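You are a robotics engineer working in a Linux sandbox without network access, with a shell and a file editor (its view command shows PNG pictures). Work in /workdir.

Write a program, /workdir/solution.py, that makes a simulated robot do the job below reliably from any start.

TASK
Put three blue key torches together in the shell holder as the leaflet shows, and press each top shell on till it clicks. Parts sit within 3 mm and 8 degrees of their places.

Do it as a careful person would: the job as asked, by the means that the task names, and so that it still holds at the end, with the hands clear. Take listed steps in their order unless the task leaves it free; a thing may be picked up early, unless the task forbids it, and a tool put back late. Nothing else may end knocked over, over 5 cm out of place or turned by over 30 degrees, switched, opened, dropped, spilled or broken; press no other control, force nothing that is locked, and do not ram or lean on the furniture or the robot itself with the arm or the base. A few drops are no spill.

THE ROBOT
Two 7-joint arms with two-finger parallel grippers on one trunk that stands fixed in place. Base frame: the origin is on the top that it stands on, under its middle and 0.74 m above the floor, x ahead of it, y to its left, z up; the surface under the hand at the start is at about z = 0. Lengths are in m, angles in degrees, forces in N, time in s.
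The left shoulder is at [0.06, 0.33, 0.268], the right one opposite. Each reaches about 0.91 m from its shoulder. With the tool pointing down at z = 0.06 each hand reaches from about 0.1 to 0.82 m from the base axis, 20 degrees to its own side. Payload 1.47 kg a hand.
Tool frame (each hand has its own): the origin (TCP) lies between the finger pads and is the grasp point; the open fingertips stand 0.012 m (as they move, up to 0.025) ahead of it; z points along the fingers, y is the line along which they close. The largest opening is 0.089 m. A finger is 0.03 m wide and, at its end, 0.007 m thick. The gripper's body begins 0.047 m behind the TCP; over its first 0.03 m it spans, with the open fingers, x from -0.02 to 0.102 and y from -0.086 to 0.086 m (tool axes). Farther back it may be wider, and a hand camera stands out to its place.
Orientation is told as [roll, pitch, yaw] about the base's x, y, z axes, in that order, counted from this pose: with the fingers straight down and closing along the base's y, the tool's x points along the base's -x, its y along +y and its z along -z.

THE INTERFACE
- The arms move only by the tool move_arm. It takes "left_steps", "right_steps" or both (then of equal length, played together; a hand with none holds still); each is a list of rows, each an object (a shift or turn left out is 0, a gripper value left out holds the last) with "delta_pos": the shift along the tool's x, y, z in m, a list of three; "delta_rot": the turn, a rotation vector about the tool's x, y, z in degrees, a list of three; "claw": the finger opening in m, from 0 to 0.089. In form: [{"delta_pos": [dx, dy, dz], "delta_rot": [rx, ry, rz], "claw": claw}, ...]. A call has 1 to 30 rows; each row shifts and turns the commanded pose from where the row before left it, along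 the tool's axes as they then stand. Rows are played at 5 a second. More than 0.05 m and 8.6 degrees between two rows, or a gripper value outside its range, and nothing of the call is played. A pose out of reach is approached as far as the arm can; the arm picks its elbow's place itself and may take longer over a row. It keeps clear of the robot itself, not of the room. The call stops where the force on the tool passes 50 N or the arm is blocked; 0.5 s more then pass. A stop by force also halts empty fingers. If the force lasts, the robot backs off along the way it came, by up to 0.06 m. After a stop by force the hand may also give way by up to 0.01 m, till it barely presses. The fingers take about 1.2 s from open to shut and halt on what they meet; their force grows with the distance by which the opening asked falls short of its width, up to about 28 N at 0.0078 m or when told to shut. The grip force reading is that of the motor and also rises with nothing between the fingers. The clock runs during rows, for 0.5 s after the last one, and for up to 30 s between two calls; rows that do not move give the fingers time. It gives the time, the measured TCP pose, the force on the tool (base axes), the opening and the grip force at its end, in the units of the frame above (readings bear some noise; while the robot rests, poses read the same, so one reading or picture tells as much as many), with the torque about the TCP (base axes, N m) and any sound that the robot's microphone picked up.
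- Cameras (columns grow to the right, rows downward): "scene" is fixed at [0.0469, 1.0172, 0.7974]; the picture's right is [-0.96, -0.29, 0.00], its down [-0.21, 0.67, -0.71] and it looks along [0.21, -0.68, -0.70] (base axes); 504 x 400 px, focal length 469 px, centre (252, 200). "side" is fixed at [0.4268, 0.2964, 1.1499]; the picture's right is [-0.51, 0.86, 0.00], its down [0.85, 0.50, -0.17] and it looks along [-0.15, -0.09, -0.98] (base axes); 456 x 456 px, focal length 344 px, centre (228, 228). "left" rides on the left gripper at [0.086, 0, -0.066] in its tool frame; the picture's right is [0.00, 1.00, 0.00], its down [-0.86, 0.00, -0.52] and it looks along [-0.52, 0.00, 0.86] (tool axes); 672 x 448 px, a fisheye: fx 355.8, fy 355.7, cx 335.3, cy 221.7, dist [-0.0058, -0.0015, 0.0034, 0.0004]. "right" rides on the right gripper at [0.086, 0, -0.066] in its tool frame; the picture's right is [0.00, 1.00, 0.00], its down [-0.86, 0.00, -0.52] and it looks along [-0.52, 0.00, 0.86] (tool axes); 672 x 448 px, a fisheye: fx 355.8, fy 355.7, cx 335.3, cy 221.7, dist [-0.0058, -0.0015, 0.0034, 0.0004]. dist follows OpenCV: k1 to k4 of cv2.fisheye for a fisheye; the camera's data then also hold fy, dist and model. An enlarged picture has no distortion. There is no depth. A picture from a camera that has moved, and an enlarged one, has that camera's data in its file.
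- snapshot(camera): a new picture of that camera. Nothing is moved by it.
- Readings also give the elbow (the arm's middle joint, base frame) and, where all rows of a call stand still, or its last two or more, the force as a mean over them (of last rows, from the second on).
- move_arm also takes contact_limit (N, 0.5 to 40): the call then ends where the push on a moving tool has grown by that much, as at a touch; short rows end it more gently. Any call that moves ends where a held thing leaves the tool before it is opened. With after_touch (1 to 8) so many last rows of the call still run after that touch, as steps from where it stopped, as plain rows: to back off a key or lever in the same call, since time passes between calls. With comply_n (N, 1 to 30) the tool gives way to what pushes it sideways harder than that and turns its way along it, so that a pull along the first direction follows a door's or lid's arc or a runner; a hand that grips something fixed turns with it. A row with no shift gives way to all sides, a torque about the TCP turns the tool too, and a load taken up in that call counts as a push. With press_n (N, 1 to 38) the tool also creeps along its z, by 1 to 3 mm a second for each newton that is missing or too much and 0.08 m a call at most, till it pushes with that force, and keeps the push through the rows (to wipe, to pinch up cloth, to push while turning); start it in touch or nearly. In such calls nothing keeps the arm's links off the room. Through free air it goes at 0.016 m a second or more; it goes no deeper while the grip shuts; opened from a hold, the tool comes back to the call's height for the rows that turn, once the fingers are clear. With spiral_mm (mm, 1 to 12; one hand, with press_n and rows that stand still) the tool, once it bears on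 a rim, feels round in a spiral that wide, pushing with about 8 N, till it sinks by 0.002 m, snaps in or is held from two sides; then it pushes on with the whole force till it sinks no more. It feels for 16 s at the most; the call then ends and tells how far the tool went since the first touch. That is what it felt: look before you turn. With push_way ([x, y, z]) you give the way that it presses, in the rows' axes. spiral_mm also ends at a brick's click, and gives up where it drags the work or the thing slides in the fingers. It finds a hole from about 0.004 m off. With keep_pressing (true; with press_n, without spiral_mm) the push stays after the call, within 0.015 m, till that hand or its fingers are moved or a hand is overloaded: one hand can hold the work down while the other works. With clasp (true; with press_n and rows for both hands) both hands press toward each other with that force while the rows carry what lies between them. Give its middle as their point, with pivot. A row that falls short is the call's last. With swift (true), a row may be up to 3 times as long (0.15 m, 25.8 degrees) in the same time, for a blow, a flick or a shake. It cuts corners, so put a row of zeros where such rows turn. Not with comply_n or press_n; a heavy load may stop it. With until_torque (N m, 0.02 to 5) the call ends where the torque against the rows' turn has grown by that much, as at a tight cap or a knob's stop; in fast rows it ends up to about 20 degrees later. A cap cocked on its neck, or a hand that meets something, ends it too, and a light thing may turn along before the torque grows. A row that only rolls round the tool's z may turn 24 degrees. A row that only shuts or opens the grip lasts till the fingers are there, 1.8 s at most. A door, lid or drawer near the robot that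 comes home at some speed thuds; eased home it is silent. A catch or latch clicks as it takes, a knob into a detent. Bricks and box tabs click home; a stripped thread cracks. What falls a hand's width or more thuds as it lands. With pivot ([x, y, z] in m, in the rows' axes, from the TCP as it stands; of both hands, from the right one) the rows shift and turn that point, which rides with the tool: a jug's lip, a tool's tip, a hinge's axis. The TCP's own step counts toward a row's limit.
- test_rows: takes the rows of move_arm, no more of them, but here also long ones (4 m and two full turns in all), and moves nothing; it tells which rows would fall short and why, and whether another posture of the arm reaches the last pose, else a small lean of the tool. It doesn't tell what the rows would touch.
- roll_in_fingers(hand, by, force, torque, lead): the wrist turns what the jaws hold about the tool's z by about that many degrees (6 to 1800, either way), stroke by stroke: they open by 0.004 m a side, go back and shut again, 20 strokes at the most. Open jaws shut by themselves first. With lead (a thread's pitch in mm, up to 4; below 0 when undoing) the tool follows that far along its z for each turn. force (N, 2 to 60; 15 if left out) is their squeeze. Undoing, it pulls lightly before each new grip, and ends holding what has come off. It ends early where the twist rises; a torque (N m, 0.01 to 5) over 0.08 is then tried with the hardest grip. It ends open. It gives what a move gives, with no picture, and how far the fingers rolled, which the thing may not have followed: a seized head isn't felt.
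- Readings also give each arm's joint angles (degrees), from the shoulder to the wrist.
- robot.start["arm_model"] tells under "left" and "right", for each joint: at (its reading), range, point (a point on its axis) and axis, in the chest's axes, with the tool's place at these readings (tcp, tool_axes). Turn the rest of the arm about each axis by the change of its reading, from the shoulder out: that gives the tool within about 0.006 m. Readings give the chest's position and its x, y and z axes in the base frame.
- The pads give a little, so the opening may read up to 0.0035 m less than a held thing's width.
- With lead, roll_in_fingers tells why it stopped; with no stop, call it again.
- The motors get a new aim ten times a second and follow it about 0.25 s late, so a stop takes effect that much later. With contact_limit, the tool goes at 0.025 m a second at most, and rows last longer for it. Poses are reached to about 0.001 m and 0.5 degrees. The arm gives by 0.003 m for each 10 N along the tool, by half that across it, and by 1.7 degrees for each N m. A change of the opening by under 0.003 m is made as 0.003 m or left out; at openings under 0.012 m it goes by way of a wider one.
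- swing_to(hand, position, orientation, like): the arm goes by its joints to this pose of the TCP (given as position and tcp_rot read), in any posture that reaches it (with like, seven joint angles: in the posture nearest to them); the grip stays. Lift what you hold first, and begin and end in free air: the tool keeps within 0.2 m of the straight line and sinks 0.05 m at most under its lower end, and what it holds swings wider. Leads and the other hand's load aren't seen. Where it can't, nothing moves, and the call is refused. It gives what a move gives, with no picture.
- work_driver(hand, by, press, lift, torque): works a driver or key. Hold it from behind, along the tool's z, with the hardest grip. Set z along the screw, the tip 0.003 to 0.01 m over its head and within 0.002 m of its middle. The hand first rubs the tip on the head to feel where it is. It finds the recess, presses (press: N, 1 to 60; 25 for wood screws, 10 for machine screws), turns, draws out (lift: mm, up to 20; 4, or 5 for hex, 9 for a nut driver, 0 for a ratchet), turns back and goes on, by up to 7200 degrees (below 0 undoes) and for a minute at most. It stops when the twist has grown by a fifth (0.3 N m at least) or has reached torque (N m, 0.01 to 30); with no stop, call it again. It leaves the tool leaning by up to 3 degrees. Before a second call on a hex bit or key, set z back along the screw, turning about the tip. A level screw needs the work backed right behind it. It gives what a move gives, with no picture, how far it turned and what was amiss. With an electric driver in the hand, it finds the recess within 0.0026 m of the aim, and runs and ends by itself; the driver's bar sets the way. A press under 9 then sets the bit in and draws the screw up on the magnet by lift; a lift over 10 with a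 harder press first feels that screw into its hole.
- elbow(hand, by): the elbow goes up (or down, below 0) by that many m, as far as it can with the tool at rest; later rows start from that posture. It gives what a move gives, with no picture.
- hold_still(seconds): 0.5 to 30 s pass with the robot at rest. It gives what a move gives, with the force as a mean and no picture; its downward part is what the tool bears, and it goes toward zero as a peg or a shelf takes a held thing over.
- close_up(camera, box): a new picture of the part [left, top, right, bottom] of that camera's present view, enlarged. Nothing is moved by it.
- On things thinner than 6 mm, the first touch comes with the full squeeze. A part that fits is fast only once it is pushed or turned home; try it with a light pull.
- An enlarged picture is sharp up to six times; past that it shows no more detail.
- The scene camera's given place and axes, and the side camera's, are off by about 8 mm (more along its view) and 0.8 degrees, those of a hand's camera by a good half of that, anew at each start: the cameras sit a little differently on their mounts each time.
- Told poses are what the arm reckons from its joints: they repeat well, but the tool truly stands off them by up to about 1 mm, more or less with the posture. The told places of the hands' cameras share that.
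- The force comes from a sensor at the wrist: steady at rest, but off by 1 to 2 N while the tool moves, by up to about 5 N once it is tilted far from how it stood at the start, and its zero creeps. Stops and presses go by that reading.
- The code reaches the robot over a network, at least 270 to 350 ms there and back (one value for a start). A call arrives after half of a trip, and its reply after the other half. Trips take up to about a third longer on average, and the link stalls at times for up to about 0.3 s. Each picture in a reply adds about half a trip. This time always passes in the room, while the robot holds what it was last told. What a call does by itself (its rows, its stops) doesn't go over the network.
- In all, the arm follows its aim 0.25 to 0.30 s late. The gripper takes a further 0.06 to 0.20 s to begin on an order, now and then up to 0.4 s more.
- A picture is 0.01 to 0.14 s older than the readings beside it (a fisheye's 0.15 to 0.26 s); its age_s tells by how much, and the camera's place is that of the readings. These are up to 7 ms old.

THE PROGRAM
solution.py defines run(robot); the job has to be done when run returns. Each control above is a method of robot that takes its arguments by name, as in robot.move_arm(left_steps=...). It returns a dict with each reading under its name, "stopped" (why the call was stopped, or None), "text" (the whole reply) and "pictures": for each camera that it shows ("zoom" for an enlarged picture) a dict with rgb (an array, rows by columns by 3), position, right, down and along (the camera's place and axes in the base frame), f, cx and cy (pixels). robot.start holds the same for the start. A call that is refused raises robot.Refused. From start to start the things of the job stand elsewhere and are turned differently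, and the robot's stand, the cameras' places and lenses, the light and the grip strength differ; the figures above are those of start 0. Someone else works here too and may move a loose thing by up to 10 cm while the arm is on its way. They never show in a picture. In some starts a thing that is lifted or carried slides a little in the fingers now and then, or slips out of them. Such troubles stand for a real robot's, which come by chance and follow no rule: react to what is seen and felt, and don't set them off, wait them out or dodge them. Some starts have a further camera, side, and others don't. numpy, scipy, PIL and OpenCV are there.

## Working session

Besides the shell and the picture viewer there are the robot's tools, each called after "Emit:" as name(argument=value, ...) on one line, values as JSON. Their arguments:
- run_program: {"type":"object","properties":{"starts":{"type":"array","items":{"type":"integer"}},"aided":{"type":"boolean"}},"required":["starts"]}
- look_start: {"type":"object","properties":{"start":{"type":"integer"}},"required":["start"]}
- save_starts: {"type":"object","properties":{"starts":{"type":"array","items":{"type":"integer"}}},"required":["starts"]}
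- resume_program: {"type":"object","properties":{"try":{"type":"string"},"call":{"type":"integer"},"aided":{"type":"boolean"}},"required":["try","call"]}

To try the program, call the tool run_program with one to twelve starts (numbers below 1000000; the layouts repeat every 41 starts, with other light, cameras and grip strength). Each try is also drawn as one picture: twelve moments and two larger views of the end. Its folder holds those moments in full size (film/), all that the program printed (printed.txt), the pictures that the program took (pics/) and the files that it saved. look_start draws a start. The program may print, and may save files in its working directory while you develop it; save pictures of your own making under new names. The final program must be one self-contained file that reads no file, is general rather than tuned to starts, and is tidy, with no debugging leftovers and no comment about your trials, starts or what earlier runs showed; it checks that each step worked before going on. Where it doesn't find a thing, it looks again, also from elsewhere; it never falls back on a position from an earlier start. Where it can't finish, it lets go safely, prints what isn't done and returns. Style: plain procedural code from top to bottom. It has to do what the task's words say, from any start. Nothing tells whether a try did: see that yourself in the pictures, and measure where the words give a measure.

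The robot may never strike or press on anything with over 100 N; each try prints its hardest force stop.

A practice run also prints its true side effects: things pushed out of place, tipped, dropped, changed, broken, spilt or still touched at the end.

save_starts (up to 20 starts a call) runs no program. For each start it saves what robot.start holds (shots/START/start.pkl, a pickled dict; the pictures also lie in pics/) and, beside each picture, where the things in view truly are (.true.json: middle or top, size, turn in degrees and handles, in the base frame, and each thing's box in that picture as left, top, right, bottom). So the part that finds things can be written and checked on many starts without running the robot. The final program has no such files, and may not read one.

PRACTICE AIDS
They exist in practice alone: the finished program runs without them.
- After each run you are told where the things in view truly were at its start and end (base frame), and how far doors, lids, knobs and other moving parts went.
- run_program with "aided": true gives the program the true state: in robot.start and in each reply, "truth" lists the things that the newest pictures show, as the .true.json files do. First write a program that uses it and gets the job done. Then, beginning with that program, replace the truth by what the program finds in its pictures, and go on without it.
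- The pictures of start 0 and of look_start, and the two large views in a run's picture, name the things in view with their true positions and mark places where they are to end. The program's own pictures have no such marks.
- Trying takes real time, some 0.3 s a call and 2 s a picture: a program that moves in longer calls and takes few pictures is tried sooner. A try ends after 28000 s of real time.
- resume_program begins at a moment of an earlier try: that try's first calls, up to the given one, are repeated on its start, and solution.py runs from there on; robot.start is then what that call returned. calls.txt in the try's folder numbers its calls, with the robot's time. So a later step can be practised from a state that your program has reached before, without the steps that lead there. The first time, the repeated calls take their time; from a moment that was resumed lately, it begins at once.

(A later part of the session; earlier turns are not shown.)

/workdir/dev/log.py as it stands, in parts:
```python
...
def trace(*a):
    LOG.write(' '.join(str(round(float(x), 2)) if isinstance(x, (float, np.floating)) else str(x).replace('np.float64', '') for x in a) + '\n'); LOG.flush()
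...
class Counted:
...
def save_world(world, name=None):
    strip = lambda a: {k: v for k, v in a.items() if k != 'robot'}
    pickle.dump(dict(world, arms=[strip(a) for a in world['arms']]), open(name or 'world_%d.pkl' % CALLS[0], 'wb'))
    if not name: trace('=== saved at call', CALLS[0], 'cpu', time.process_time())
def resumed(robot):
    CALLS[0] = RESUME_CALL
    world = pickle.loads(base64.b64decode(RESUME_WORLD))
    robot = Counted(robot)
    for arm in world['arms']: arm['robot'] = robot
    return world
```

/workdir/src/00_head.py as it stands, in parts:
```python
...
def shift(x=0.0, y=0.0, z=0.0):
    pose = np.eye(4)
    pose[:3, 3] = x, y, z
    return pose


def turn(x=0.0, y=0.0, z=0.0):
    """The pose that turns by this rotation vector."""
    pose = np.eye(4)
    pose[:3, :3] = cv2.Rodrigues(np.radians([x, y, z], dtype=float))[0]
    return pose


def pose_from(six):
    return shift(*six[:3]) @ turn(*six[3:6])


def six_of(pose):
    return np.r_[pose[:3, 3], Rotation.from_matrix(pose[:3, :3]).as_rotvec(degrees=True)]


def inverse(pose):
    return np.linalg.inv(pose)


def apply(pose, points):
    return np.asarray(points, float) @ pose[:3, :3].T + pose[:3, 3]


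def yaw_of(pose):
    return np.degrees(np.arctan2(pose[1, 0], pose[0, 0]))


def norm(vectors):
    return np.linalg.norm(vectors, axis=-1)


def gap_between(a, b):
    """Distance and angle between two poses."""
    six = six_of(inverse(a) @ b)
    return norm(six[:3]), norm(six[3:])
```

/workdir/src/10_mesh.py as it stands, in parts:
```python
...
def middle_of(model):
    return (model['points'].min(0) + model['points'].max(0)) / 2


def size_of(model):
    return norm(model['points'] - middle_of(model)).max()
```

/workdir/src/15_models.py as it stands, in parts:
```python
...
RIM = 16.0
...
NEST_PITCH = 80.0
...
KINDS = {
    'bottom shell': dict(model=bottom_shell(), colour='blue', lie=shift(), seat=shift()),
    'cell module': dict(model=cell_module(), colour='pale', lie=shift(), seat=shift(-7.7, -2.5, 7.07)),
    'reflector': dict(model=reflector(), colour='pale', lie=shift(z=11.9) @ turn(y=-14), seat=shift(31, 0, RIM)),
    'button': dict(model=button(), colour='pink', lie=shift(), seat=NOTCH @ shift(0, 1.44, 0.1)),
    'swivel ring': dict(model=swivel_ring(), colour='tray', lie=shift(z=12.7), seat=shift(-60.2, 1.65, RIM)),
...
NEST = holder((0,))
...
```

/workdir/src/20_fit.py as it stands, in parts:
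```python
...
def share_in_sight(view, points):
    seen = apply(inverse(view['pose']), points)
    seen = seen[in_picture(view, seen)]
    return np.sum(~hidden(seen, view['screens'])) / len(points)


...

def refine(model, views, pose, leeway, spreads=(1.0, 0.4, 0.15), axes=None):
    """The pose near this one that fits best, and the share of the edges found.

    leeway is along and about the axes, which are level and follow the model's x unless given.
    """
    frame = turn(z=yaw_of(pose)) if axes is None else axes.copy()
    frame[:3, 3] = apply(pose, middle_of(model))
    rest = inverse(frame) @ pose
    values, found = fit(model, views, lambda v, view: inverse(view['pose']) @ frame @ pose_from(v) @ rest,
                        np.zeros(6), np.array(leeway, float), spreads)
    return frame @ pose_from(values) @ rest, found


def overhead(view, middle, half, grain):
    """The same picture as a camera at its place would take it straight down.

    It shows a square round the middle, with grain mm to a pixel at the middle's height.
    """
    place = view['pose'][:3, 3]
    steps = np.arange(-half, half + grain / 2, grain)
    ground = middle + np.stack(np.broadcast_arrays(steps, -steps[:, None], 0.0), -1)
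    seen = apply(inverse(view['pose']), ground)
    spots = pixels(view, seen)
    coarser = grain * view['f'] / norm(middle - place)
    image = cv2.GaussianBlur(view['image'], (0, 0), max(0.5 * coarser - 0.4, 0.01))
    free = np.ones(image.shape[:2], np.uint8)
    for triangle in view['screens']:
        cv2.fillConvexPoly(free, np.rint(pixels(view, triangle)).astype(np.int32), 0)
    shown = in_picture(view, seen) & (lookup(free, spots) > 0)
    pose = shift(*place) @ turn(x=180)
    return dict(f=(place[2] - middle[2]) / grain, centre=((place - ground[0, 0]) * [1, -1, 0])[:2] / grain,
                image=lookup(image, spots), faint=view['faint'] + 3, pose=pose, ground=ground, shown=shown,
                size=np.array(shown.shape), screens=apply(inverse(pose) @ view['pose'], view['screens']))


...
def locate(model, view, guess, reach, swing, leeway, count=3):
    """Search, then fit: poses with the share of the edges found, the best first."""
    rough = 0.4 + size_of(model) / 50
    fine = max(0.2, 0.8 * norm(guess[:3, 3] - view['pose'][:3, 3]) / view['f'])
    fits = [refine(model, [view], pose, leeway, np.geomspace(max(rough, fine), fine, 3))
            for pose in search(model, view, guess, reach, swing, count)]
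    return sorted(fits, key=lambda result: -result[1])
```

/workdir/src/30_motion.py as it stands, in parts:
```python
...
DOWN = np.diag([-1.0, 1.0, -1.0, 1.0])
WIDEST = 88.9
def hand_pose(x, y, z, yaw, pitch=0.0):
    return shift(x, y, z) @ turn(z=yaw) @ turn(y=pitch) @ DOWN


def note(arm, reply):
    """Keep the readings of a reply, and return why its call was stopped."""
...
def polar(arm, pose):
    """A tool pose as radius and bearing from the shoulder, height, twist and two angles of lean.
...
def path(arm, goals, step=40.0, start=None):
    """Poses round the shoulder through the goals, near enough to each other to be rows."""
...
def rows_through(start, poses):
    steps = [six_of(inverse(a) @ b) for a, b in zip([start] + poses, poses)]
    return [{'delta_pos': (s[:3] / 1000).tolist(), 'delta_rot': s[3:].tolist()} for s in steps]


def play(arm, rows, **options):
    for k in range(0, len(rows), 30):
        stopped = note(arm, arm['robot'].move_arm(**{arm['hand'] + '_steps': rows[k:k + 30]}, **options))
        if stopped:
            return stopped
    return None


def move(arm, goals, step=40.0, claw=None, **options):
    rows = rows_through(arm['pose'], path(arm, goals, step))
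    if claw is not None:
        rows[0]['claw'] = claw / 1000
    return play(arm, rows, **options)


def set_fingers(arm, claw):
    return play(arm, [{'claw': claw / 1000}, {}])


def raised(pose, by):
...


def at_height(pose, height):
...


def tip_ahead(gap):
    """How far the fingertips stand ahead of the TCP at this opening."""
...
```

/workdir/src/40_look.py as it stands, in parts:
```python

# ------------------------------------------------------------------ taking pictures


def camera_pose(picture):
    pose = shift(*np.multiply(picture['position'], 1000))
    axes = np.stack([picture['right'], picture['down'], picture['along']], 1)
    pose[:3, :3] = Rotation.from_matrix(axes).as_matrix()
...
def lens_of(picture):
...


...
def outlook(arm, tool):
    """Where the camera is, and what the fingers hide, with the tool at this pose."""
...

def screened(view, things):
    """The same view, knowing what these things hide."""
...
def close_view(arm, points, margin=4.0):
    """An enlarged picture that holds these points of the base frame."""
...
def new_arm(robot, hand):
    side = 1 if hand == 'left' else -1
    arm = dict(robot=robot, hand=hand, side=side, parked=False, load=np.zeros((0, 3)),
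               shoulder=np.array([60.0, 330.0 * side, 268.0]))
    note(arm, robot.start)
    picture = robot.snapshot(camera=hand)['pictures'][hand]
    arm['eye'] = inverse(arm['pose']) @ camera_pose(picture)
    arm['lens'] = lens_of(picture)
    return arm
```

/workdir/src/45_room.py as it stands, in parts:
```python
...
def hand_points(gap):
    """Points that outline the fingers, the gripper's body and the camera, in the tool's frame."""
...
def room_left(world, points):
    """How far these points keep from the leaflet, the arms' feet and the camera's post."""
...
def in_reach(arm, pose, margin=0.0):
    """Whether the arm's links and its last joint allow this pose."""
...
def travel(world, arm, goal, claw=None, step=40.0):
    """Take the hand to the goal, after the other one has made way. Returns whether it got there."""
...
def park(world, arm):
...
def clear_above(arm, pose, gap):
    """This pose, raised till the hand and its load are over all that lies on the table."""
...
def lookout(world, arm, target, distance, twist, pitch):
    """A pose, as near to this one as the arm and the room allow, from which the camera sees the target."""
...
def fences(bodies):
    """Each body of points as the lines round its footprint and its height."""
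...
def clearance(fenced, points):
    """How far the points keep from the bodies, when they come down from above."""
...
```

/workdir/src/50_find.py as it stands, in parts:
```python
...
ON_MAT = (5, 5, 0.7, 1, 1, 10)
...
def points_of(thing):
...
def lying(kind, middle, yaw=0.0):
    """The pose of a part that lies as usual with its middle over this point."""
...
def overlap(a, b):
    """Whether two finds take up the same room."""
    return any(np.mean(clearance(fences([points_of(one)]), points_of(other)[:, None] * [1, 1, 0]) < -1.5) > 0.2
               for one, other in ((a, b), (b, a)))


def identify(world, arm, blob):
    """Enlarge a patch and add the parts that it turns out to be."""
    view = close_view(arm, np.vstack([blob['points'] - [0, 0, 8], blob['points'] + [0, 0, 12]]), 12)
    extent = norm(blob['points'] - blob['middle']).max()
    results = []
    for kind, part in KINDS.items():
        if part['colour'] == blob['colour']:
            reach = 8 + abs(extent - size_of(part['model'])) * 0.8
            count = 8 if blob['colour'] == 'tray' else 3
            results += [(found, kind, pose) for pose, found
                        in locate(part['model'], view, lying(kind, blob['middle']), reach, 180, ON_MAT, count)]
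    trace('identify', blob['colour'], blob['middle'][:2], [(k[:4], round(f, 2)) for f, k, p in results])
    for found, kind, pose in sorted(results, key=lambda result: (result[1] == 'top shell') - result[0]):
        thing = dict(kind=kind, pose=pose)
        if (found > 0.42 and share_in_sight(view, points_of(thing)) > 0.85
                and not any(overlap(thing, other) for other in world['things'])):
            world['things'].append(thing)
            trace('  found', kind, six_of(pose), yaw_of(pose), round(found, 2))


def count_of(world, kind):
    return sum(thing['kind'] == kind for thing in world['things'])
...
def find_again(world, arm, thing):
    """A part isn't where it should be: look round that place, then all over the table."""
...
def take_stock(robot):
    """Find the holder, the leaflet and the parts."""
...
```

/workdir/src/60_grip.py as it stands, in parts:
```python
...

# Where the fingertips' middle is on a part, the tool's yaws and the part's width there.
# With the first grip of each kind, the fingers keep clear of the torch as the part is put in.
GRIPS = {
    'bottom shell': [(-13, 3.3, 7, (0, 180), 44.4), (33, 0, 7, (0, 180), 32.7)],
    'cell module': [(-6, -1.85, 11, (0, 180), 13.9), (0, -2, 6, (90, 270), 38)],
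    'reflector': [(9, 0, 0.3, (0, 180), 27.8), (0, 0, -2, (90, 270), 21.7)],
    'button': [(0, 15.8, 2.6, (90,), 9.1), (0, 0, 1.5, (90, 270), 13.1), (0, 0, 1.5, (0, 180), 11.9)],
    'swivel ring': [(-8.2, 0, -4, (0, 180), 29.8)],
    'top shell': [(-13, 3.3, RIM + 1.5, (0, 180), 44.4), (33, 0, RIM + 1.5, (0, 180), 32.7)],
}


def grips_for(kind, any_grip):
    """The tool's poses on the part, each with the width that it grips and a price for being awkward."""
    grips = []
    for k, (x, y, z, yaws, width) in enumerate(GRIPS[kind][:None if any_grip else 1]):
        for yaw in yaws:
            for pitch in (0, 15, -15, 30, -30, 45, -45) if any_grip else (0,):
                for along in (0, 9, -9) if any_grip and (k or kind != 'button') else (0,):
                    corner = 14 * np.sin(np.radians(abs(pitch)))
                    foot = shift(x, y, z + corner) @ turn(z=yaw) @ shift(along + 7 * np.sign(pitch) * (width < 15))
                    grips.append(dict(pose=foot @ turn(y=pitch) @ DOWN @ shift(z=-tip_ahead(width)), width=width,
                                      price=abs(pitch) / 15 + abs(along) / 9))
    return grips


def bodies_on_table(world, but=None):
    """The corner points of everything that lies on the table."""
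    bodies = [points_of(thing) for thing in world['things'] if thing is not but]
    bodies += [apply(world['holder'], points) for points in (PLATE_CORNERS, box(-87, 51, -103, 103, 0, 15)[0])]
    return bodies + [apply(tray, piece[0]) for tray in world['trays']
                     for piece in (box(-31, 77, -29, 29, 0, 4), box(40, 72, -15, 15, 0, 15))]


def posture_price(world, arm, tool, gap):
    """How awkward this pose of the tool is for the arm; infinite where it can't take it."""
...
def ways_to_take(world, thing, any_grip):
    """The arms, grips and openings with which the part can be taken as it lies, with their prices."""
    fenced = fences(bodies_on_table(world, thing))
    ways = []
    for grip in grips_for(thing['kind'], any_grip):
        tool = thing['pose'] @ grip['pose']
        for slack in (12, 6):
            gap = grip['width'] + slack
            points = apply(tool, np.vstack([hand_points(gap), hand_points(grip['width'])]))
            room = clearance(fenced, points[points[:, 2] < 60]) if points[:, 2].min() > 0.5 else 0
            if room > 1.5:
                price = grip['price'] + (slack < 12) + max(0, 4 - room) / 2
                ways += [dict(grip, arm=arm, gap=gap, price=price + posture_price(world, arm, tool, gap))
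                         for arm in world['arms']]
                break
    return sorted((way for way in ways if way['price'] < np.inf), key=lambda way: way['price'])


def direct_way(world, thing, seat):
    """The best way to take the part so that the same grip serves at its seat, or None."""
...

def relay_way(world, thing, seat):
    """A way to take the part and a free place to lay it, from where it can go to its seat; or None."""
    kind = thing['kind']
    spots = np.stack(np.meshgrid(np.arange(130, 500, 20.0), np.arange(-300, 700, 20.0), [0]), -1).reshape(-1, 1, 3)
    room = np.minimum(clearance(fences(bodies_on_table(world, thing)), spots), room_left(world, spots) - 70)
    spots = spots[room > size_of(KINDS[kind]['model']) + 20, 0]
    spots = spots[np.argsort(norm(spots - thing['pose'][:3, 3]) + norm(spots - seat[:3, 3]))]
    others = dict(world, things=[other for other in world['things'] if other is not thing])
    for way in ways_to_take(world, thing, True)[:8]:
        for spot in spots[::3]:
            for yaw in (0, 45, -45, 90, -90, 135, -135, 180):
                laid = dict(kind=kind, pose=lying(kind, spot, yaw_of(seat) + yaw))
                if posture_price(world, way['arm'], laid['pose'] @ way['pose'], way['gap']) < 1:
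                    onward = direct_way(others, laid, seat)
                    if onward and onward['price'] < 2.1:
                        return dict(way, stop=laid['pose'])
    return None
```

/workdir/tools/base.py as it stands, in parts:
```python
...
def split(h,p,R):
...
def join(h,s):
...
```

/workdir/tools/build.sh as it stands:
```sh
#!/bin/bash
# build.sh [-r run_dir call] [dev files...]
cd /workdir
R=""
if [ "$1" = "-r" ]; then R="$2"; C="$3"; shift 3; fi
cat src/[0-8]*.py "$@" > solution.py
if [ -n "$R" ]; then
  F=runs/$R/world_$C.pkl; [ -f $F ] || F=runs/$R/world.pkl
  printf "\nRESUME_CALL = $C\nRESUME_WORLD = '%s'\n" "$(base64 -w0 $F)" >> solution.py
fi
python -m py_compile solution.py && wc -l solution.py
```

View /workdir/v/m.png

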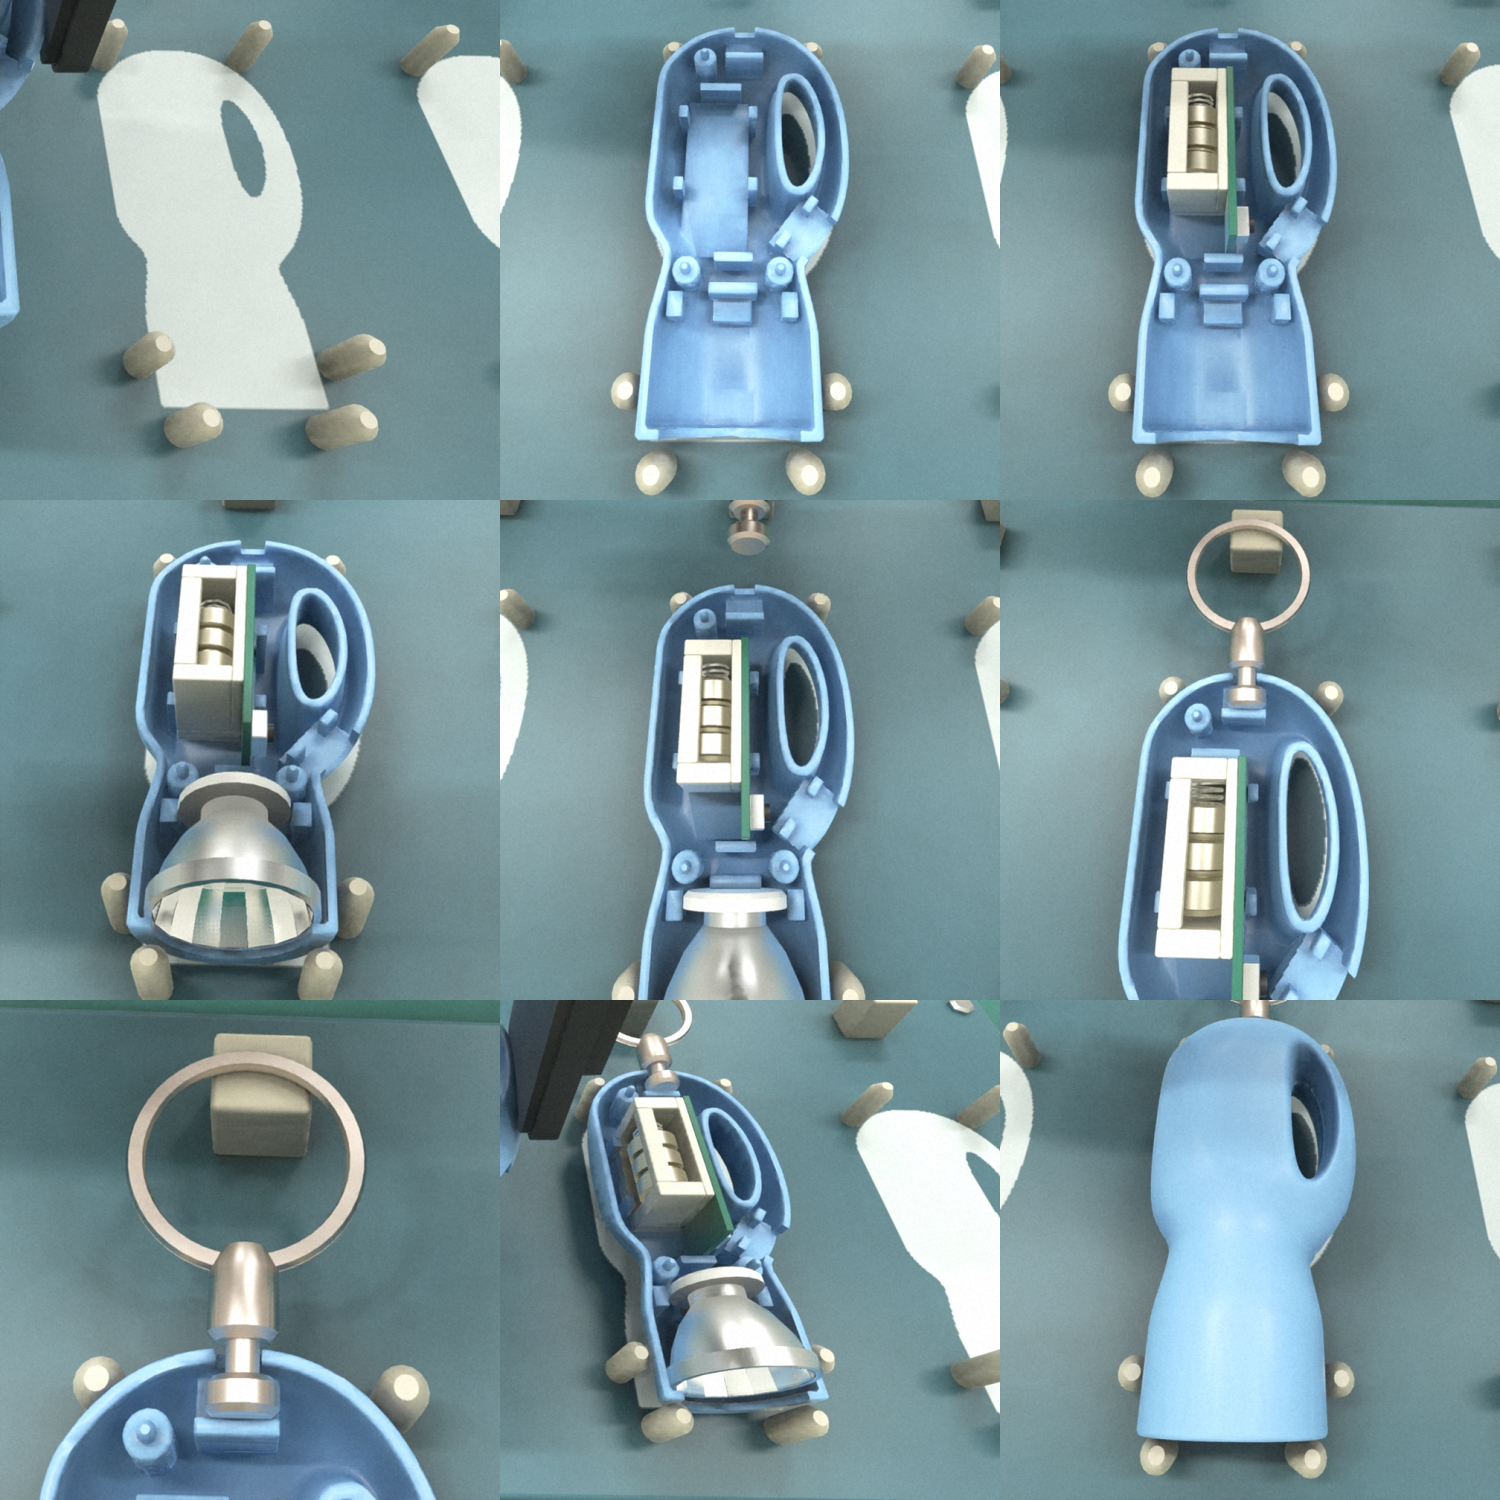

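```bash
cd /workdir; cp -r src /tmp/src_v1; python - <<'E'
import re
p='src/30_motion.py'; s=open(p).read()
s=s.replace('''def play(arm, rows, **options):
    for k in range(0, len(rows), 30):
        stopped = note(arm, arm['robot'].move_arm(**{arm['hand'] + '_steps': rows[k:k + 30]}, **options))
        if stopped:
            return stopped
    return None


def move(arm, goals, step=40.0, claw=None, **options):
    rows = rows_through(arm['pose'], path(arm, goals, step))
    if claw is not None:
        rows[0]['claw'] = claw / 1000
    return play(arm, rows, **options)
''','''def play(arm, rows, **options):
    for k in range(0, len(rows), 30):
        stopped = note(arm, arm['robot'].move_arm(**{arm['hand'] + '_steps': rows[k:k + 30]}, **options))
        if stopped:
            arm['aim'] = arm['pose']
            return stopped
    return None


def move(arm, goals, step=40.0, claw=None, **options):
    """Go through the goals. Of a small miss at the end, the next move makes up half, as the rest is scatter."""
    rows = rows_through(arm['aim'], path(arm, goals, step))
    if claw is not None:
        rows[0]['claw'] = claw / 1000
    stopped = play(arm, rows, **options)
    miss = six_of(inverse(goals[-1]) @ arm['pose'])
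    arm['aim'] = arm['pose'] if stopped or np.abs(miss).max() > 1.5 else goals[-1] @ pose_from(miss / 2)
    return stopped
''')
open(p,'w').write(s)
p='src/40_look.py'; s=open(p).read()
s=s.replace("    arm['lens'] = lens_of(picture)\n","    arm['lens'] = lens_of(picture)\n    arm['aim'] = arm['pose']\n")
open(p,'w').write(s)
p='src/20_fit.py'; s=open(p).read()
s=s.replace("def refine(model, views, pose, leeway, spreads=(1.0, 0.4, 0.15), axes=None):","def refine(model, views, pose, leeway, spreads=(1.0, 0.4, 0.15), axes=None, count=900):")
s=s.replace("np.zeros(6), np.array(leeway, float), spreads)","np.zeros(6), np.array(leeway, float), spreads, count)")
s=s.replace('''def overhead(view''','''def best_fit(model, views, guesses, leeway, axes=None):
    """The best of the fits that begin at these guesses."""
    rough = [refine(model, views, guess, leeway, (2.0, 1.0, 0.5), axes, 250) for guess in guesses]
    rough = sorted(rough, key=lambda result: -result[1])[:3]
    return max((refine(model, views, pose, leeway, SHARP, axes) for pose, _ in rough), key=lambda result: result[1])


def overhead(view''',1)
s=s.replace('''pictures


def pixels''','''pictures

SHARP = (1.2, 0.6, 0.3, 0.15)


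def pixels''',1)
open(p,'w').write(s)
p='src/50_find.py'; s=open(p).read()
s=s.replace('''    return any(np.mean(clearance(fences([points_of(one)]), points_of(other)[:, None] * [1, 1, 0]) < -1.5) > 0.2
               for one, other in ((a, b), (b, a)))
''','''    hulls = [cv2.convexHull(points_of(thing)[:, :2].astype(np.float32)) for thing in (a, b)]
    share = cv2.intersectConvexConvex(*hulls)[0] / min(cv2.contourArea(hull) for hull in hulls)
    return share > (0.15 if a['kind'] == b['kind'] else 0.5)
''')
s=s.replace('''            trace('  found', kind, six_of(pose), yaw_of(pose), round(found, 2))
''','''            trace('  found', kind, six_of(pose), yaw_of(pose), round(found, 2))
            if blob['colour'] != 'tray' or count_of(world, kind) == 3:
                return
''')
open(p,'w').write(s)
p='src/60_grip.py'; s=open(p).read()
a=s.index("# Where the fingertips'"); b=s.index("def bodies_on_table")
s=s[:a]+'''# Where the fingertips' middle is on a part, the tool's yaws and the part's width there.
# With the first grip of each kind, the fingers keep clear of the torch as the part is put in.
GRIPS = {
    'bottom shell': [(-13, 3.3, 7, (0, 180), 44.4), (33, 0, 7, (0, 180), 32.7)],
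    'cell module': [(-6, -1.85, 11, (0, 180), 13.9), (0, -2, 6, (90, 270), 38)],
    'reflector': [(9, 0, 0.3, (0, 180), 27.8), (0, 0, -2, (90, 270), 21.7)],
    'button': [(-13.2, 0.05, 1.6, (180, 0), 11.9), (0, 0.05, 1.2, (0, 180), 11.9), (0, 0, 1.2, (90, 270), 13.1)],
    'swivel ring': [(-8.2, 0, -4, (0, 180), 29.8)],
    'top shell': [(-13, 3.3, RIM + 0.3, (0, 180), 44.4), (33, 0, RIM + 0.3, (0, 180), 32.7)],
}


def grips_for(kind, any_grip):
    """The tool's poses on the part, each with the width that it grips and a price for being awkward."""
    grips = []
    for k, (x, y, z, yaws, width) in enumerate(GRIPS[kind][:None if any_grip else 1]):
        free = any_grip and (k or kind != 'button')
        for yaw in yaws:
            for pitch in (0, 15, -15, 30, -30, 45, -45) if free else (0,):
                for along in (0, 9, -9) if free else (0,):
                    corner = 14 * np.sin(np.radians(abs(pitch)))
                    foot = shift(x, y, z + corner) @ turn(z=yaw) @ shift(along + 7 * np.sign(pitch) * (width < 15))
                    price = abs(pitch) / 15 + abs(along) / 9 + (kind == 'button') * (0.8 * (yaw == 0) + 3 * (k == 2))
                    grips.append(dict(pose=foot @ turn(y=pitch) @ DOWN @ shift(z=-tip_ahead(width)), width=width,
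                                      price=price))
    return grips


'''+s[b:]
s=s.replace('''    fenced = fences(bodies_on_table(world, thing))
    ways = []''','''    fenced = fences(bodies_on_table(world, thing))
    ways = []''')
s=s.replace("room = clearance(fenced, points[points[:, 2] < 60]) if points[:, 2].min() > 0.5 else 0","room = clearance(fenced, points[points[:, 2] < 60]) if points[:, 2].min() > -3 else 0")
a=s.index("def relay_way")
s=s[:a]+'''def stop_for(world, thing, way, seat):
    """A free place to lay the part that is held in this way, from where it can go to its seat; or None."""
    kind = thing['kind']
    spots = np.stack(np.meshgrid(np.arange(130, 500, 20.0), np.arange(-300, 700, 20.0), [0]), -1).reshape(-1, 1, 3)
    fenced = fences(bodies_on_table(world, thing))
    room = np.minimum(clearance(fenced, spots), room_left(world, spots) - 70)
    spots = spots[room > size_of(KINDS[kind]['model']) + 20, 0]
    spots = spots[np.argsort(norm(spots - thing['pose'][:3, 3]) + norm(spots - seat[:3, 3]))]
    others = dict(world, things=[other for other in world['things'] if other is not thing])
    for spot in spots[::3]:
        for yaw in (0, 45, -45, 90, -90, 135, -135, 180):
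            laid = dict(kind=kind, pose=lying(kind, spot, yaw_of(seat) + yaw))
            tool = laid['pose'] @ way['pose']
            if (posture_price(world, way['arm'], tool, way['gap']) < 1
                    and clearance(fenced, apply(tool, hand_points(way['gap']))) > 3):
                onward = direct_way(others, laid, seat)
                if onward and onward['price'] < 1.6:
                    return laid['pose']
    return None


def relay_way(world, thing, seat):
    """A way to take the part, with a stop on the table where it can be gripped anew; or None."""
    for way in ways_to_take(world, thing, True)[:8]:
        stop = stop_for(world, thing, way, seat)
        if stop is not None:
            return dict(way, stop=stop)
    return None
'''
open(p,'w').write(s)
E
cat > src/70_handle.py <<'E'


# ------------------------------------------------------------------ taking a part

IN_HAND = (3, 1, 3, 2, 8, 2)


def lower(arm, goal, heights, step=1.5):
    """Go down to the goal by way of these heights over it, till something is met. Returns the height left."""
    for height in heights:
        if arm['pose'][2, 3] > goal[2, 3] + height and move(arm, [raised(goal, height)], step, contact_limit=3):
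            break
    trace('    lower', heights[-1], arm['pose'][:3, 3] - goal[:3, 3], six_of(inverse(goal) @ arm['pose'])[3:], arm['force'], arm['gap'])
    return arm['pose'][2, 3] - goal[2, 3]


def rise(arm):
    move(arm, [raised(arm['aim'], 8), clear_above(arm, arm['aim'], arm['gap'])], 12)


def holds(way):
    return way['width'] - 4.5 < way['arm']['gap'] < way['width'] + 2.5


def let_go(way, slack=5):
    arm = way['arm']
    set_fingers(arm, max(way['width'], arm['gap']) + slack)
    trace('  opened', arm['gap'], arm['force'])
    arm['load'] = arm['load'][:0]
    rise(arm)


def look_again(world, arm, thing):
    """Measure a loose part from close by. Returns how far it lies from where it was thought to be, or None."""
    model = KINDS[thing['kind']]['model']
    view = close_view(arm, points_of(thing), 12)
    results = locate(model, view, thing['pose'], 4, 5, ON_MAT, 1) + locate(model, view, thing['pose'], 12, 180, ON_MAT, 2)
    pose, found = max(results, key=lambda result: result[1])
    trace('  look', thing['kind'], arm['hand'], six_of(pose), 'moved', six_of(inverse(thing['pose']) @ pose), [round(float(f), 2) for p, f in results])
    if found < 0.42:
        return None
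    off = max(gap_between(thing['pose'], pose))
    thing['pose'] = pose
    return off


def take(world, thing, way):
    """Look at the part again, grip it and lift it. Returns whether the hand holds it."""
    arm = way['arm']
    if not travel(world, arm, clear_above(arm, thing['pose'] @ way['pose'], way['gap']), min(way['gap'] + 20, WIDEST)):
        trace('  TRAVEL FAILED', arm['text'][:300])
        return False
    off = look_again(world, arm, thing)
    if off is None:
        find_again(world, arm, thing)
    if off is None or off > 5:
        return False
    tool = thing['pose'] @ way['pose']
    tips = apply(tool, hand_points(way['width']))[:, 2].min()
    move(arm, [raised(tool, 28)], claw=way['gap'])
    left = lower(arm, tool, (14, 5), 4)
    if left < 6.5 and tips < 4:
        # So near the mat, its height is felt.
        over = max(tips - points_of(thing)[:, 2].min(), 0.3) + tip_ahead(way['width']) - tip_ahead(arm['gap'])
        left = lower(arm, tool, (-8,), 2) + over
        move(arm, [raised(tool, left)])
    elif left < 6.5:
        left = lower(arm, tool, (0,), 2.5)
    if left < 3:
        set_fingers(arm, max(way['width'] - 8, 0))
    trace('  gripped', left, arm['gap'], arm['squeeze'], arm['force'], arm['pose'][:3, 3] - tool[:3, 3])
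    if left >= 3 or not holds(way):
        trace('  GRIP FAILED')
        let_go(way)
        return False
    way['held'] = inverse(arm['pose']) @ thing['pose']
    arm['load'] = apply(way['held'], KINDS[thing['kind']]['model']['points'])
    rise(arm)
    return still_held(world, thing, way)


def still_held(world, thing, way):
    """Whether the part is still between the fingers; if it isn't, it is looked for."""
    arm = way['arm']
    thing['pose'] = arm['pose'] @ way['held']
    if holds(way):
        return True
    trace('  LOST', thing['kind'], six_of(thing['pose']), arm['gap'], arm['text'][:200].split('\n')[0], arm['text'][-60:].split('\n')[-1])
    let_go(way)
    find_again(world, arm, thing)
    return False


def measure_held(thing, way):
    """See how the part lies in the fingers now. Returns whether it was seen."""
    arm, model = way['arm'], KINDS[thing['kind']]['model']
    thing['pose'] = arm['pose'] @ way['held']
    views = [close_view(arm, points_of(thing), 8)]
    tips = arm['pose'] @ shift(apply(way['held'], middle_of(model))[0], 0, tip_ahead(way['width']) - 4)
    for slides, tilts in (((0, 3, -3), (0,)), ((0, 3, -3, 6, -6), (0, 12, -12, 24, -24))):
        guesses = [tips @ shift(x, 0, z) @ turn(y=tilt) @ inverse(tips) @ thing['pose']
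                   for x in slides for z in slides[:3] for tilt in tilts]
        pose, found = best_fit(model, views, guesses, IN_HAND, arm['pose'])
        trace('  held', six_of(inverse(thing['pose']) @ pose), found, 'gap', arm['gap'])
        if found > 0.56:
            break
    if found > 0.4:
        thing['pose'], way['held'] = pose, inverse(arm['pose']) @ pose
    return found > 0.4


def lay_down(world, thing, way, stop):
    """Put the held part on the table, at this pose."""
    arm = way['arm']
    travel(world, arm, clear_above(arm, stop @ inverse(way['held']), arm['gap']), step=25)
    if not still_held(world, thing, way):
        return
    measure_held(thing, way)
    tool = stop @ inverse(way['held'])
    lowest = apply(tool, hand_points(way['width']))[:, 2].min()
    move(arm, [raised(tool, 22 - min(lowest, 0))], 12)
    lower(arm, tool, (5,), 4)
    lower(arm, tool, (-4,))
    trace('  laid', thing['kind'], six_of(stop))
    thing['pose'] = stop
    let_go(way)


# ------------------------------------------------------------------ putting a part in

IN_NEST = (2, 2, 1.5, 0.4, 0.4, 1.5)
# How far over its seat each kind of part meets the first thing that could stop it.
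ENTRY = {'bottom shell': 9, 'cell module': 6, 'reflector': 8, 'button': 4, 'swivel ring': 4, 'top shell': 4}
# Where to aim beside the seat, along and across the part, in one try after another.
NUDGES = [(0, 0), (0, 0), (0, 0.6), (0, -0.6), (0.7, 0), (-0.7, 0)]


def nest_pose(world, nest):
    return world['holder'] @ shift(0, (nest - 1) * NEST_PITCH)


def parts_in(world, nest):
    return {thing['kind']: thing for thing in world['things'] if thing.get('nest') == nest}


def vantage(world, thing, way, seat, points):
    """A pose near the seat, with the tool turned as for it, from which the camera sees these points."""
    arm = way['arm']
    above = clear_above(arm, seat @ way['pose'], arm['gap'])
    choices = []
    for x in (0, -20, -40, -60):
        for y in (0, 35, -35, 70, -70):
            tool = above @ shift(x, y)
            if in_reach(arm, tool, 3) and room_left(world, apply(tool, np.vstack([hand_points(60), arm['load']]))) > 6:
                view = screened(dict(outlook(arm, tool), **arm['lens']), [dict(thing, pose=tool @ way['held'])])
                choices.append((share_in_sight(view, points) - np.hypot(x, y) / 400, tool))
    return max(choices, key=lambda choice: choice[0], default=(0, above))[1]


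def measure_nest(world, view, nest):
    """The pose of the torch in this nest: that of its bottom shell, or of the outline printed for it; or None."""
    parts = parts_in(world, nest)
    shell = parts.pop('bottom shell', None)
    model, pose = (KINDS['bottom shell']['model'], shell['pose']) if shell else (NEST, nest_pose(world, nest))
    guesses = [pose @ shift(x, y) for x, y in ((0, 0), (2, 0), (-2, 0), (0, 1.6), (0, -1.6))]
    seen, found = best_fit(model, [screened(view, parts.values())], guesses, IN_NEST)
    trace('  nest', nest, six_of(inverse(nest_pose(world, nest)) @ seen), found)
    if found < 0.4:
        return None
    if shell:
        shell['pose'] = seen
    return seen


def height_to_spare(thing, way, torch):
    """How far over its seat the part will be when the fingertips meet the rim; None if the grip has gone astray."""
    kind = thing['kind']
    grip, meant = inverse(way['held']), way['pose']
    tips, meant_tips = (apply(KINDS[kind]['seat'] @ pose, hand_points(way['width'])) for pose in (grip, meant))
    deeper = meant_tips[:, 2].min() - tips[:, 2].min()
    slide = (apply(grip, [0, 0, 25]) - apply(meant, [0, 0, 25]))[0]
    trace('  grip off', deeper, slide, gap_between(grip, meant)[1])
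    if deeper > (1.5 if kind == 'button' else 2.5) or slide > (1.3 if kind == 'button' else 4) or slide < -4 or gap_between(grip, meant)[1] > 10:
        return None
    return max(RIM - tips[:, 2].min(), 0) if kind in ('cell module', 'reflector', 'button') else 0.0


def put_in(world, thing, way, nest):
    """Lower the held part into its seat and let go. If it won't go in, it is laid on the table."""
    arm, kind = way['arm'], thing['kind']
    torch = nest_pose(world, nest)
    outline = apply(torch, NEST['points'])
    for nudge in NUDGES:
        travel(world, arm, vantage(world, thing, way, torch @ KINDS[kind]['seat'], outline), step=25)
        if not still_held(world, thing, way):
            return
        spare = height_to_spare(thing, way, torch) if measure_held(thing, way) else None
        seen = measure_nest(world, screened(close_view(arm, outline, 8), [thing]), nest)
        if spare is None or seen is None:
            break
        seat = seen @ KINDS[kind]['seat']
        tool, entry = seat @ shift(*nudge) @ inverse(way['held']), ENTRY[kind]
        move(arm, [at_height(tool, arm['pose'][2, 3]), raised(tool, entry + 14)], 15)
        if not still_held(world, thing, way):
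            return
        left = lower(arm, tool, (entry + 8, entry + 4.5, entry + 1.5), 3)
        if left < entry + 3:
            left = lower(arm, tool, (-3,))
        trace('  left', kind, left, 'spare', spare, 'nudge', nudge)
        if left < spare + (2.9 if kind == 'top shell' else 1.6) or not holds(way):
            if kind == 'top shell' and holds(way):
                thing['clicked'] = push(arm, 20)
            thing.update(pose=seat, nest=nest)
            let_go(way, 2.4 if kind == 'button' else 5)
            return
        trace('  STUCK')
        rise(arm)
    trace('  GIVING UP THIS GRIP')
    stop = stop_for(world, thing, dict(way, pose=inverse(way['held'])), torch @ KINDS[kind]['seat'])
    lay_down(world, thing, way, stop)


def push(arm, force):
    """Press down with this force from where the tool touches. Returns whether that clicked."""
    start = arm['pose']
    play(arm, [{}] * 10, press_n=force)
    arm['aim'] = arm['pose']
    trace('  pressed', force, arm['pose'][:3, 3] - start[:3, 3], arm['force'], arm['text'].split('\n')[0][:150], arm['text'].split('\n')[-1])
    return any(sound in line for line in arm['text'].splitlines() if line.startswith('heard') for sound in ('snap', 'click'))


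def press_shut(world, arm, nest):
    """Press the top shell on with the shut fingertips."""
    top = parts_in(world, nest)['top shell']
    yaw = 180 * round((yaw_of(arm['pose'] @ DOWN) - yaw_of(top['pose'])) / 180)
    for x, force in ((-8, 30), (-24, 30), (24, 30)):
        tool = top['pose'] @ hand_pose(x, 0, 2 * RIM + tip_ahead(0), yaw)
        travel(world, arm, clear_above(arm, raised(tool, 8), 0), 0)
        move(arm, [raised(tool, 9)])
        lower(arm, tool, (-4,))
        top['clicked'] = push(arm, force) or top.get('clicked')
        rise(arm)


def inspect(world, arm, nest):
    """Look whether the parts of this torch sit in their places; those that don't count as loose again."""
    target = apply(nest_pose(world, nest), [-15, 0, RIM])
    travel(world, arm, lookout(world, arm, target, 165, polar(arm, arm['pose'])[3], 0), WIDEST)
    parts = parts_in(world, nest)
    view = close_view(arm, np.vstack([points_of(thing) for thing in parts.values()]), 6)
    torch = parts['bottom shell']['pose'] if 'top shell' in parts else measure_nest(world, view, nest)
    if torch is None:
        torch = nest_pose(world, nest)
    for kind, thing in parts.items():
        if 'top shell' in parts and kind not in ('top shell', 'swivel ring'):
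            continue
        seat = (nest_pose(world, nest) if kind == 'bottom shell' else torch) @ KINDS[kind]['seat']
        others = [other for other in parts.values() if other is not thing]
        guesses = [raised(seat, z) for z in (0, 3, 6)]
        pose, found = best_fit(KINDS[kind]['model'], [screened(view, others)], guesses, (2, 2, 2, 5, 5, 5))
        distance, angle = gap_between(seat, pose)
        trace('  check', kind, six_of(inverse(seat) @ pose), found, '' if found > 0.4 and distance < 2.6 and angle < 6 else 'BAD')
        thing['pose'] = pose if found > 0.4 else seat
E
cat > src/80_main.py <<'E'


# ------------------------------------------------------------------ the job


def next_move(world, kind, nests):
    """The loose part of this kind that is easiest to bring to one of these nests, the way and the nest; or None."""
    loose = [thing for thing in world['things'] if thing['kind'] == kind and 'nest' not in thing]
    seats = {nest: nest_pose(world, nest) @ KINDS[kind]['seat'] for nest in nests}
    for planner in (direct_way, relay_way):
        moves = []
        for thing in loose:
            ways = [(planner(world, thing, seat), nest) for nest, seat in seats.items()]
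            ways = [(way, nest) for way, nest in ways if way]
            moves += [(way['price'] + len(ways) + 3 * thing.get('tries', 0), thing, way, nest) for way, nest in ways]
        if moves:
            return min(moves, key=lambda move: move[0])[1:]
    return None


def do_step(world, kind):
    """Put a part of this kind into each torch that is ready for it."""
    step = list(KINDS).index(kind)
    for attempt in range(12):
        nests = [nest for nest in range(3) if len(parts_in(world, nest)) == step]
        if not nests:
            return
        choice = next_move(world, kind, nests)
        if choice is None:
            trace('NO WAY', kind, nests)
            return
        thing, way, nest = choice
        trace(kind, 'to', nest, way['arm']['hand'], 'price', way['price'], 'relay' * ('stop' in way))
        thing['tries'] = thing.get('tries', 0) + 1
        if not take(world, thing, way):
            continue
        if 'stop' in way:
            lay_down(world, thing, way, way['stop'])
            thing['tries'] -= 1
        else:
            put_in(world, thing, way, nest)
            if 'nest' in thing:
                if kind == 'top shell':
                    press_shut(world, way['arm'], nest)
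                inspect(world, way['arm'], nest)
        save_world(world)


def assemble(world):
    for kind in KINDS:
        do_step(world, kind)
    for arm in world['arms']:
        park(world, arm)
    for nest in range(3):
        parts = parts_in(world, nest)
        missing = [kind for kind in KINDS if kind not in parts]
        if missing:
            print('Not done: torch %d lacks its %s.' % (nest + 1, ', '.join(missing)))
        elif not parts['top shell'].get('clicked'):
            print('Not done: the top shell of torch %d has not clicked.' % (nest + 1))
E
cat > dev/first.py <<'E'

def run(robot):
    if 'RESUME_CALL' in globals():
        world = resumed(robot)
    else:
        world = take_stock(Counted(robot))
        save_world(world)
    counts = [count_of(world, k) for k in KINDS]
    if counts != [3] * 6: print(counts)
    assemble(world)
E
tools/build.sh dev/log.py dev/first.py
```

```text
1464 solution.py
```

Emit:
run_program(starts=[0,1])

```text
start 0: the program ran to its end; ended at 847 s after 431 calls; force stops 0; side effects: none; picture: runs/017_start0/film.png
truly, at the start (base frame, m): bottom shell middle [0.299, 0.538, 0.01], turned 149.0 degrees; cell module middle [0.462, 0.151, 0.009], turned 101.0 degrees; lamp reflector middle [0.245, 0.347, 0.012], turned -34.0 degrees; large button middle [0.395, 0.118, 0.004], turned 59.0 degrees; swivel ring middle [0.268, 0.071, 0.013], turned 0.0 degrees; bottom shell middle [0.493, 0.687, 0.01], turned -55.0 degrees; cell module middle [0.174, 0.293, 0.009], turned 59.0 degrees; lamp reflector middle [0.161, 0.054, 0.012], turned 130.0 degrees; large button middle [0.161, 0.561, 0.004], turned 88.0 degrees; swivel ring middle [0.268, 0.015, 0.013], turned 0.0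 degrees; bottom shell middle [0.421, 0.503, 0.01], turned 121.0 degrees; cell module middle [0.113, 0.612, 0.009], turned 93.0 degrees; lamp reflector middle [0.451, -0.147, 0.012], turned 31.0 degrees; large button middle [0.148, 0.477, 0.004], turned -86.0 degrees; swivel ring middle [0.268, -0.041, 0.013], turned 0.0 degrees; top shell middle [0.179, 0.201, 0.008], turned -159.0 degrees
truly, at the end (base frame, m): bottom shell middle [0.383, 0.274, 0.018], turned 0.0 degrees; cell module middle [0.375, 0.268, 0.024], turned -1.0 degrees; lamp reflector middle [0.245, 0.347, 0.012], turned -34.0 degrees; large button middle [0.391, 0.206, 0.024], turned -40.0 degrees; swivel ring middle [0.268, 0.071, 0.013], turned 0.0 degrees; bottom shell middle [0.384, 0.353, 0.018], turned 0.0 degrees; cell module middle [0.174, 0.293, 0.009], turned 59.0 degrees; lamp reflector middle [0.414, 0.19, 0.024], turned -1.0 degrees; large button middle [0.391, 0.286, 0.024], turned -38.0 degrees; swivel ring middle [0.322, 0.191, 0.024], turned 2.0 degrees; bottom shell middle [0.383, 0.193, 0.018], turned 0.0 degrees; cell module middle [0.376, 0.188, 0.024], turned 0.0 degrees; lamp reflector middle [0.414, 0.271, 0.024], turned 0.0 degrees; large button middle [0.148, 0.477, 0.004], turned -86.0 degrees; swivel ring middle [0.322, 0.271, 0.024], turned 0.0 degrees; top shell middle [0.179, 0.201, 0.008], turned -159.0 degrees
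Not done: torch 3 lacks its cell module, reflector, button, swivel ring, top shell.

start 1: the program ran to its end; ended at 915 s after 450 calls; force stops 0; side effects: none; picture: runs/017_start1/film.png
truly, at the start (base frame, m): bottom shell middle [0.57, 0.243, 0.01], turned -179.0 degrees; cell module middle [0.586, 0.348, 0.009], turned 164.0 degrees; lamp reflector middle [0.225, -0.356, 0.012], turned 50.0 degrees; large button middle [0.249, 0.14, 0.004], turned -79.0 degrees; swivel ring middle [0.135, -0.018, 0.013], turned 20.0 degrees; bottom shell middle [0.325, 0.304, 0.01], turned 173.0 degrees; cell module middle [0.187, 0.431, 0.009], turned 103.0 degrees; lamp reflector middle [0.524, -0.305, 0.012], turned -78.0 degrees; large button middle [0.271, 0.381, 0.004], turned -78.0 degrees; swivel ring middle [0.154, -0.071, 0.013], turned 20.0 degrees; bottom shell middle [0.509, 0.43, 0.01], turned 51.0 degrees; cell module middle [0.398, 0.415, 0.009], turned -126.0 degrees; lamp reflector middle [0.333, -0.092, 0.012], turned 130.0 degrees; large button middle [0.311, 0.41, 0.004], turned 121.0 degrees; swivel ring middle [0.174, -0.123, 0.013], turned 20.0 degrees; top shell middle [0.448, -0.113, 0.008], turned -12.0 degrees
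truly, at the end (base frame, m): bottom shell middle [0.385, 0.153, 0.018], turned 0.0 degrees; cell module middle [0.375, 0.068, 0.024], turned 0.0 degrees; lamp reflector middle [0.225, -0.356, 0.012], turned 50.0 degrees; large button middle [0.392, 0.005, 0.024], turned -37.0 degrees; swivel ring middle [0.324, -0.01, 0.024], turned -1.0 degrees; bottom shell middle [0.385, -0.008, 0.018], turned 1.0 degrees; cell module middle [0.187, 0.431, 0.009], turned 103.0 degrees; lamp reflector middle [0.414, 0.071, 0.024], turned -1.0 degrees; large button middle [0.271, 0.381, 0.004], turned -78.0 degrees; swivel ring middle [0.323, 0.07, 0.024], turned 3.0 degrees; bottom shell middle [0.383, 0.074, 0.018], turned 1.0 degrees; cell module middle [0.377, -0.013, 0.024], turned 2.0 degrees; lamp reflector middle [0.415, -0.011, 0.024], turned 2.0 degrees; large button middle [0.391, 0.086, 0.024], turned -39.0 degrees; swivel ring middle [0.348, -0.119, 0.003], turned -2.0 degrees; top shell middle [0.385, -0.008, 0.032], turned 1.0 degrees
Not done: torch 3 lacks its cell module, reflector, button, swivel ring, top shell.
```

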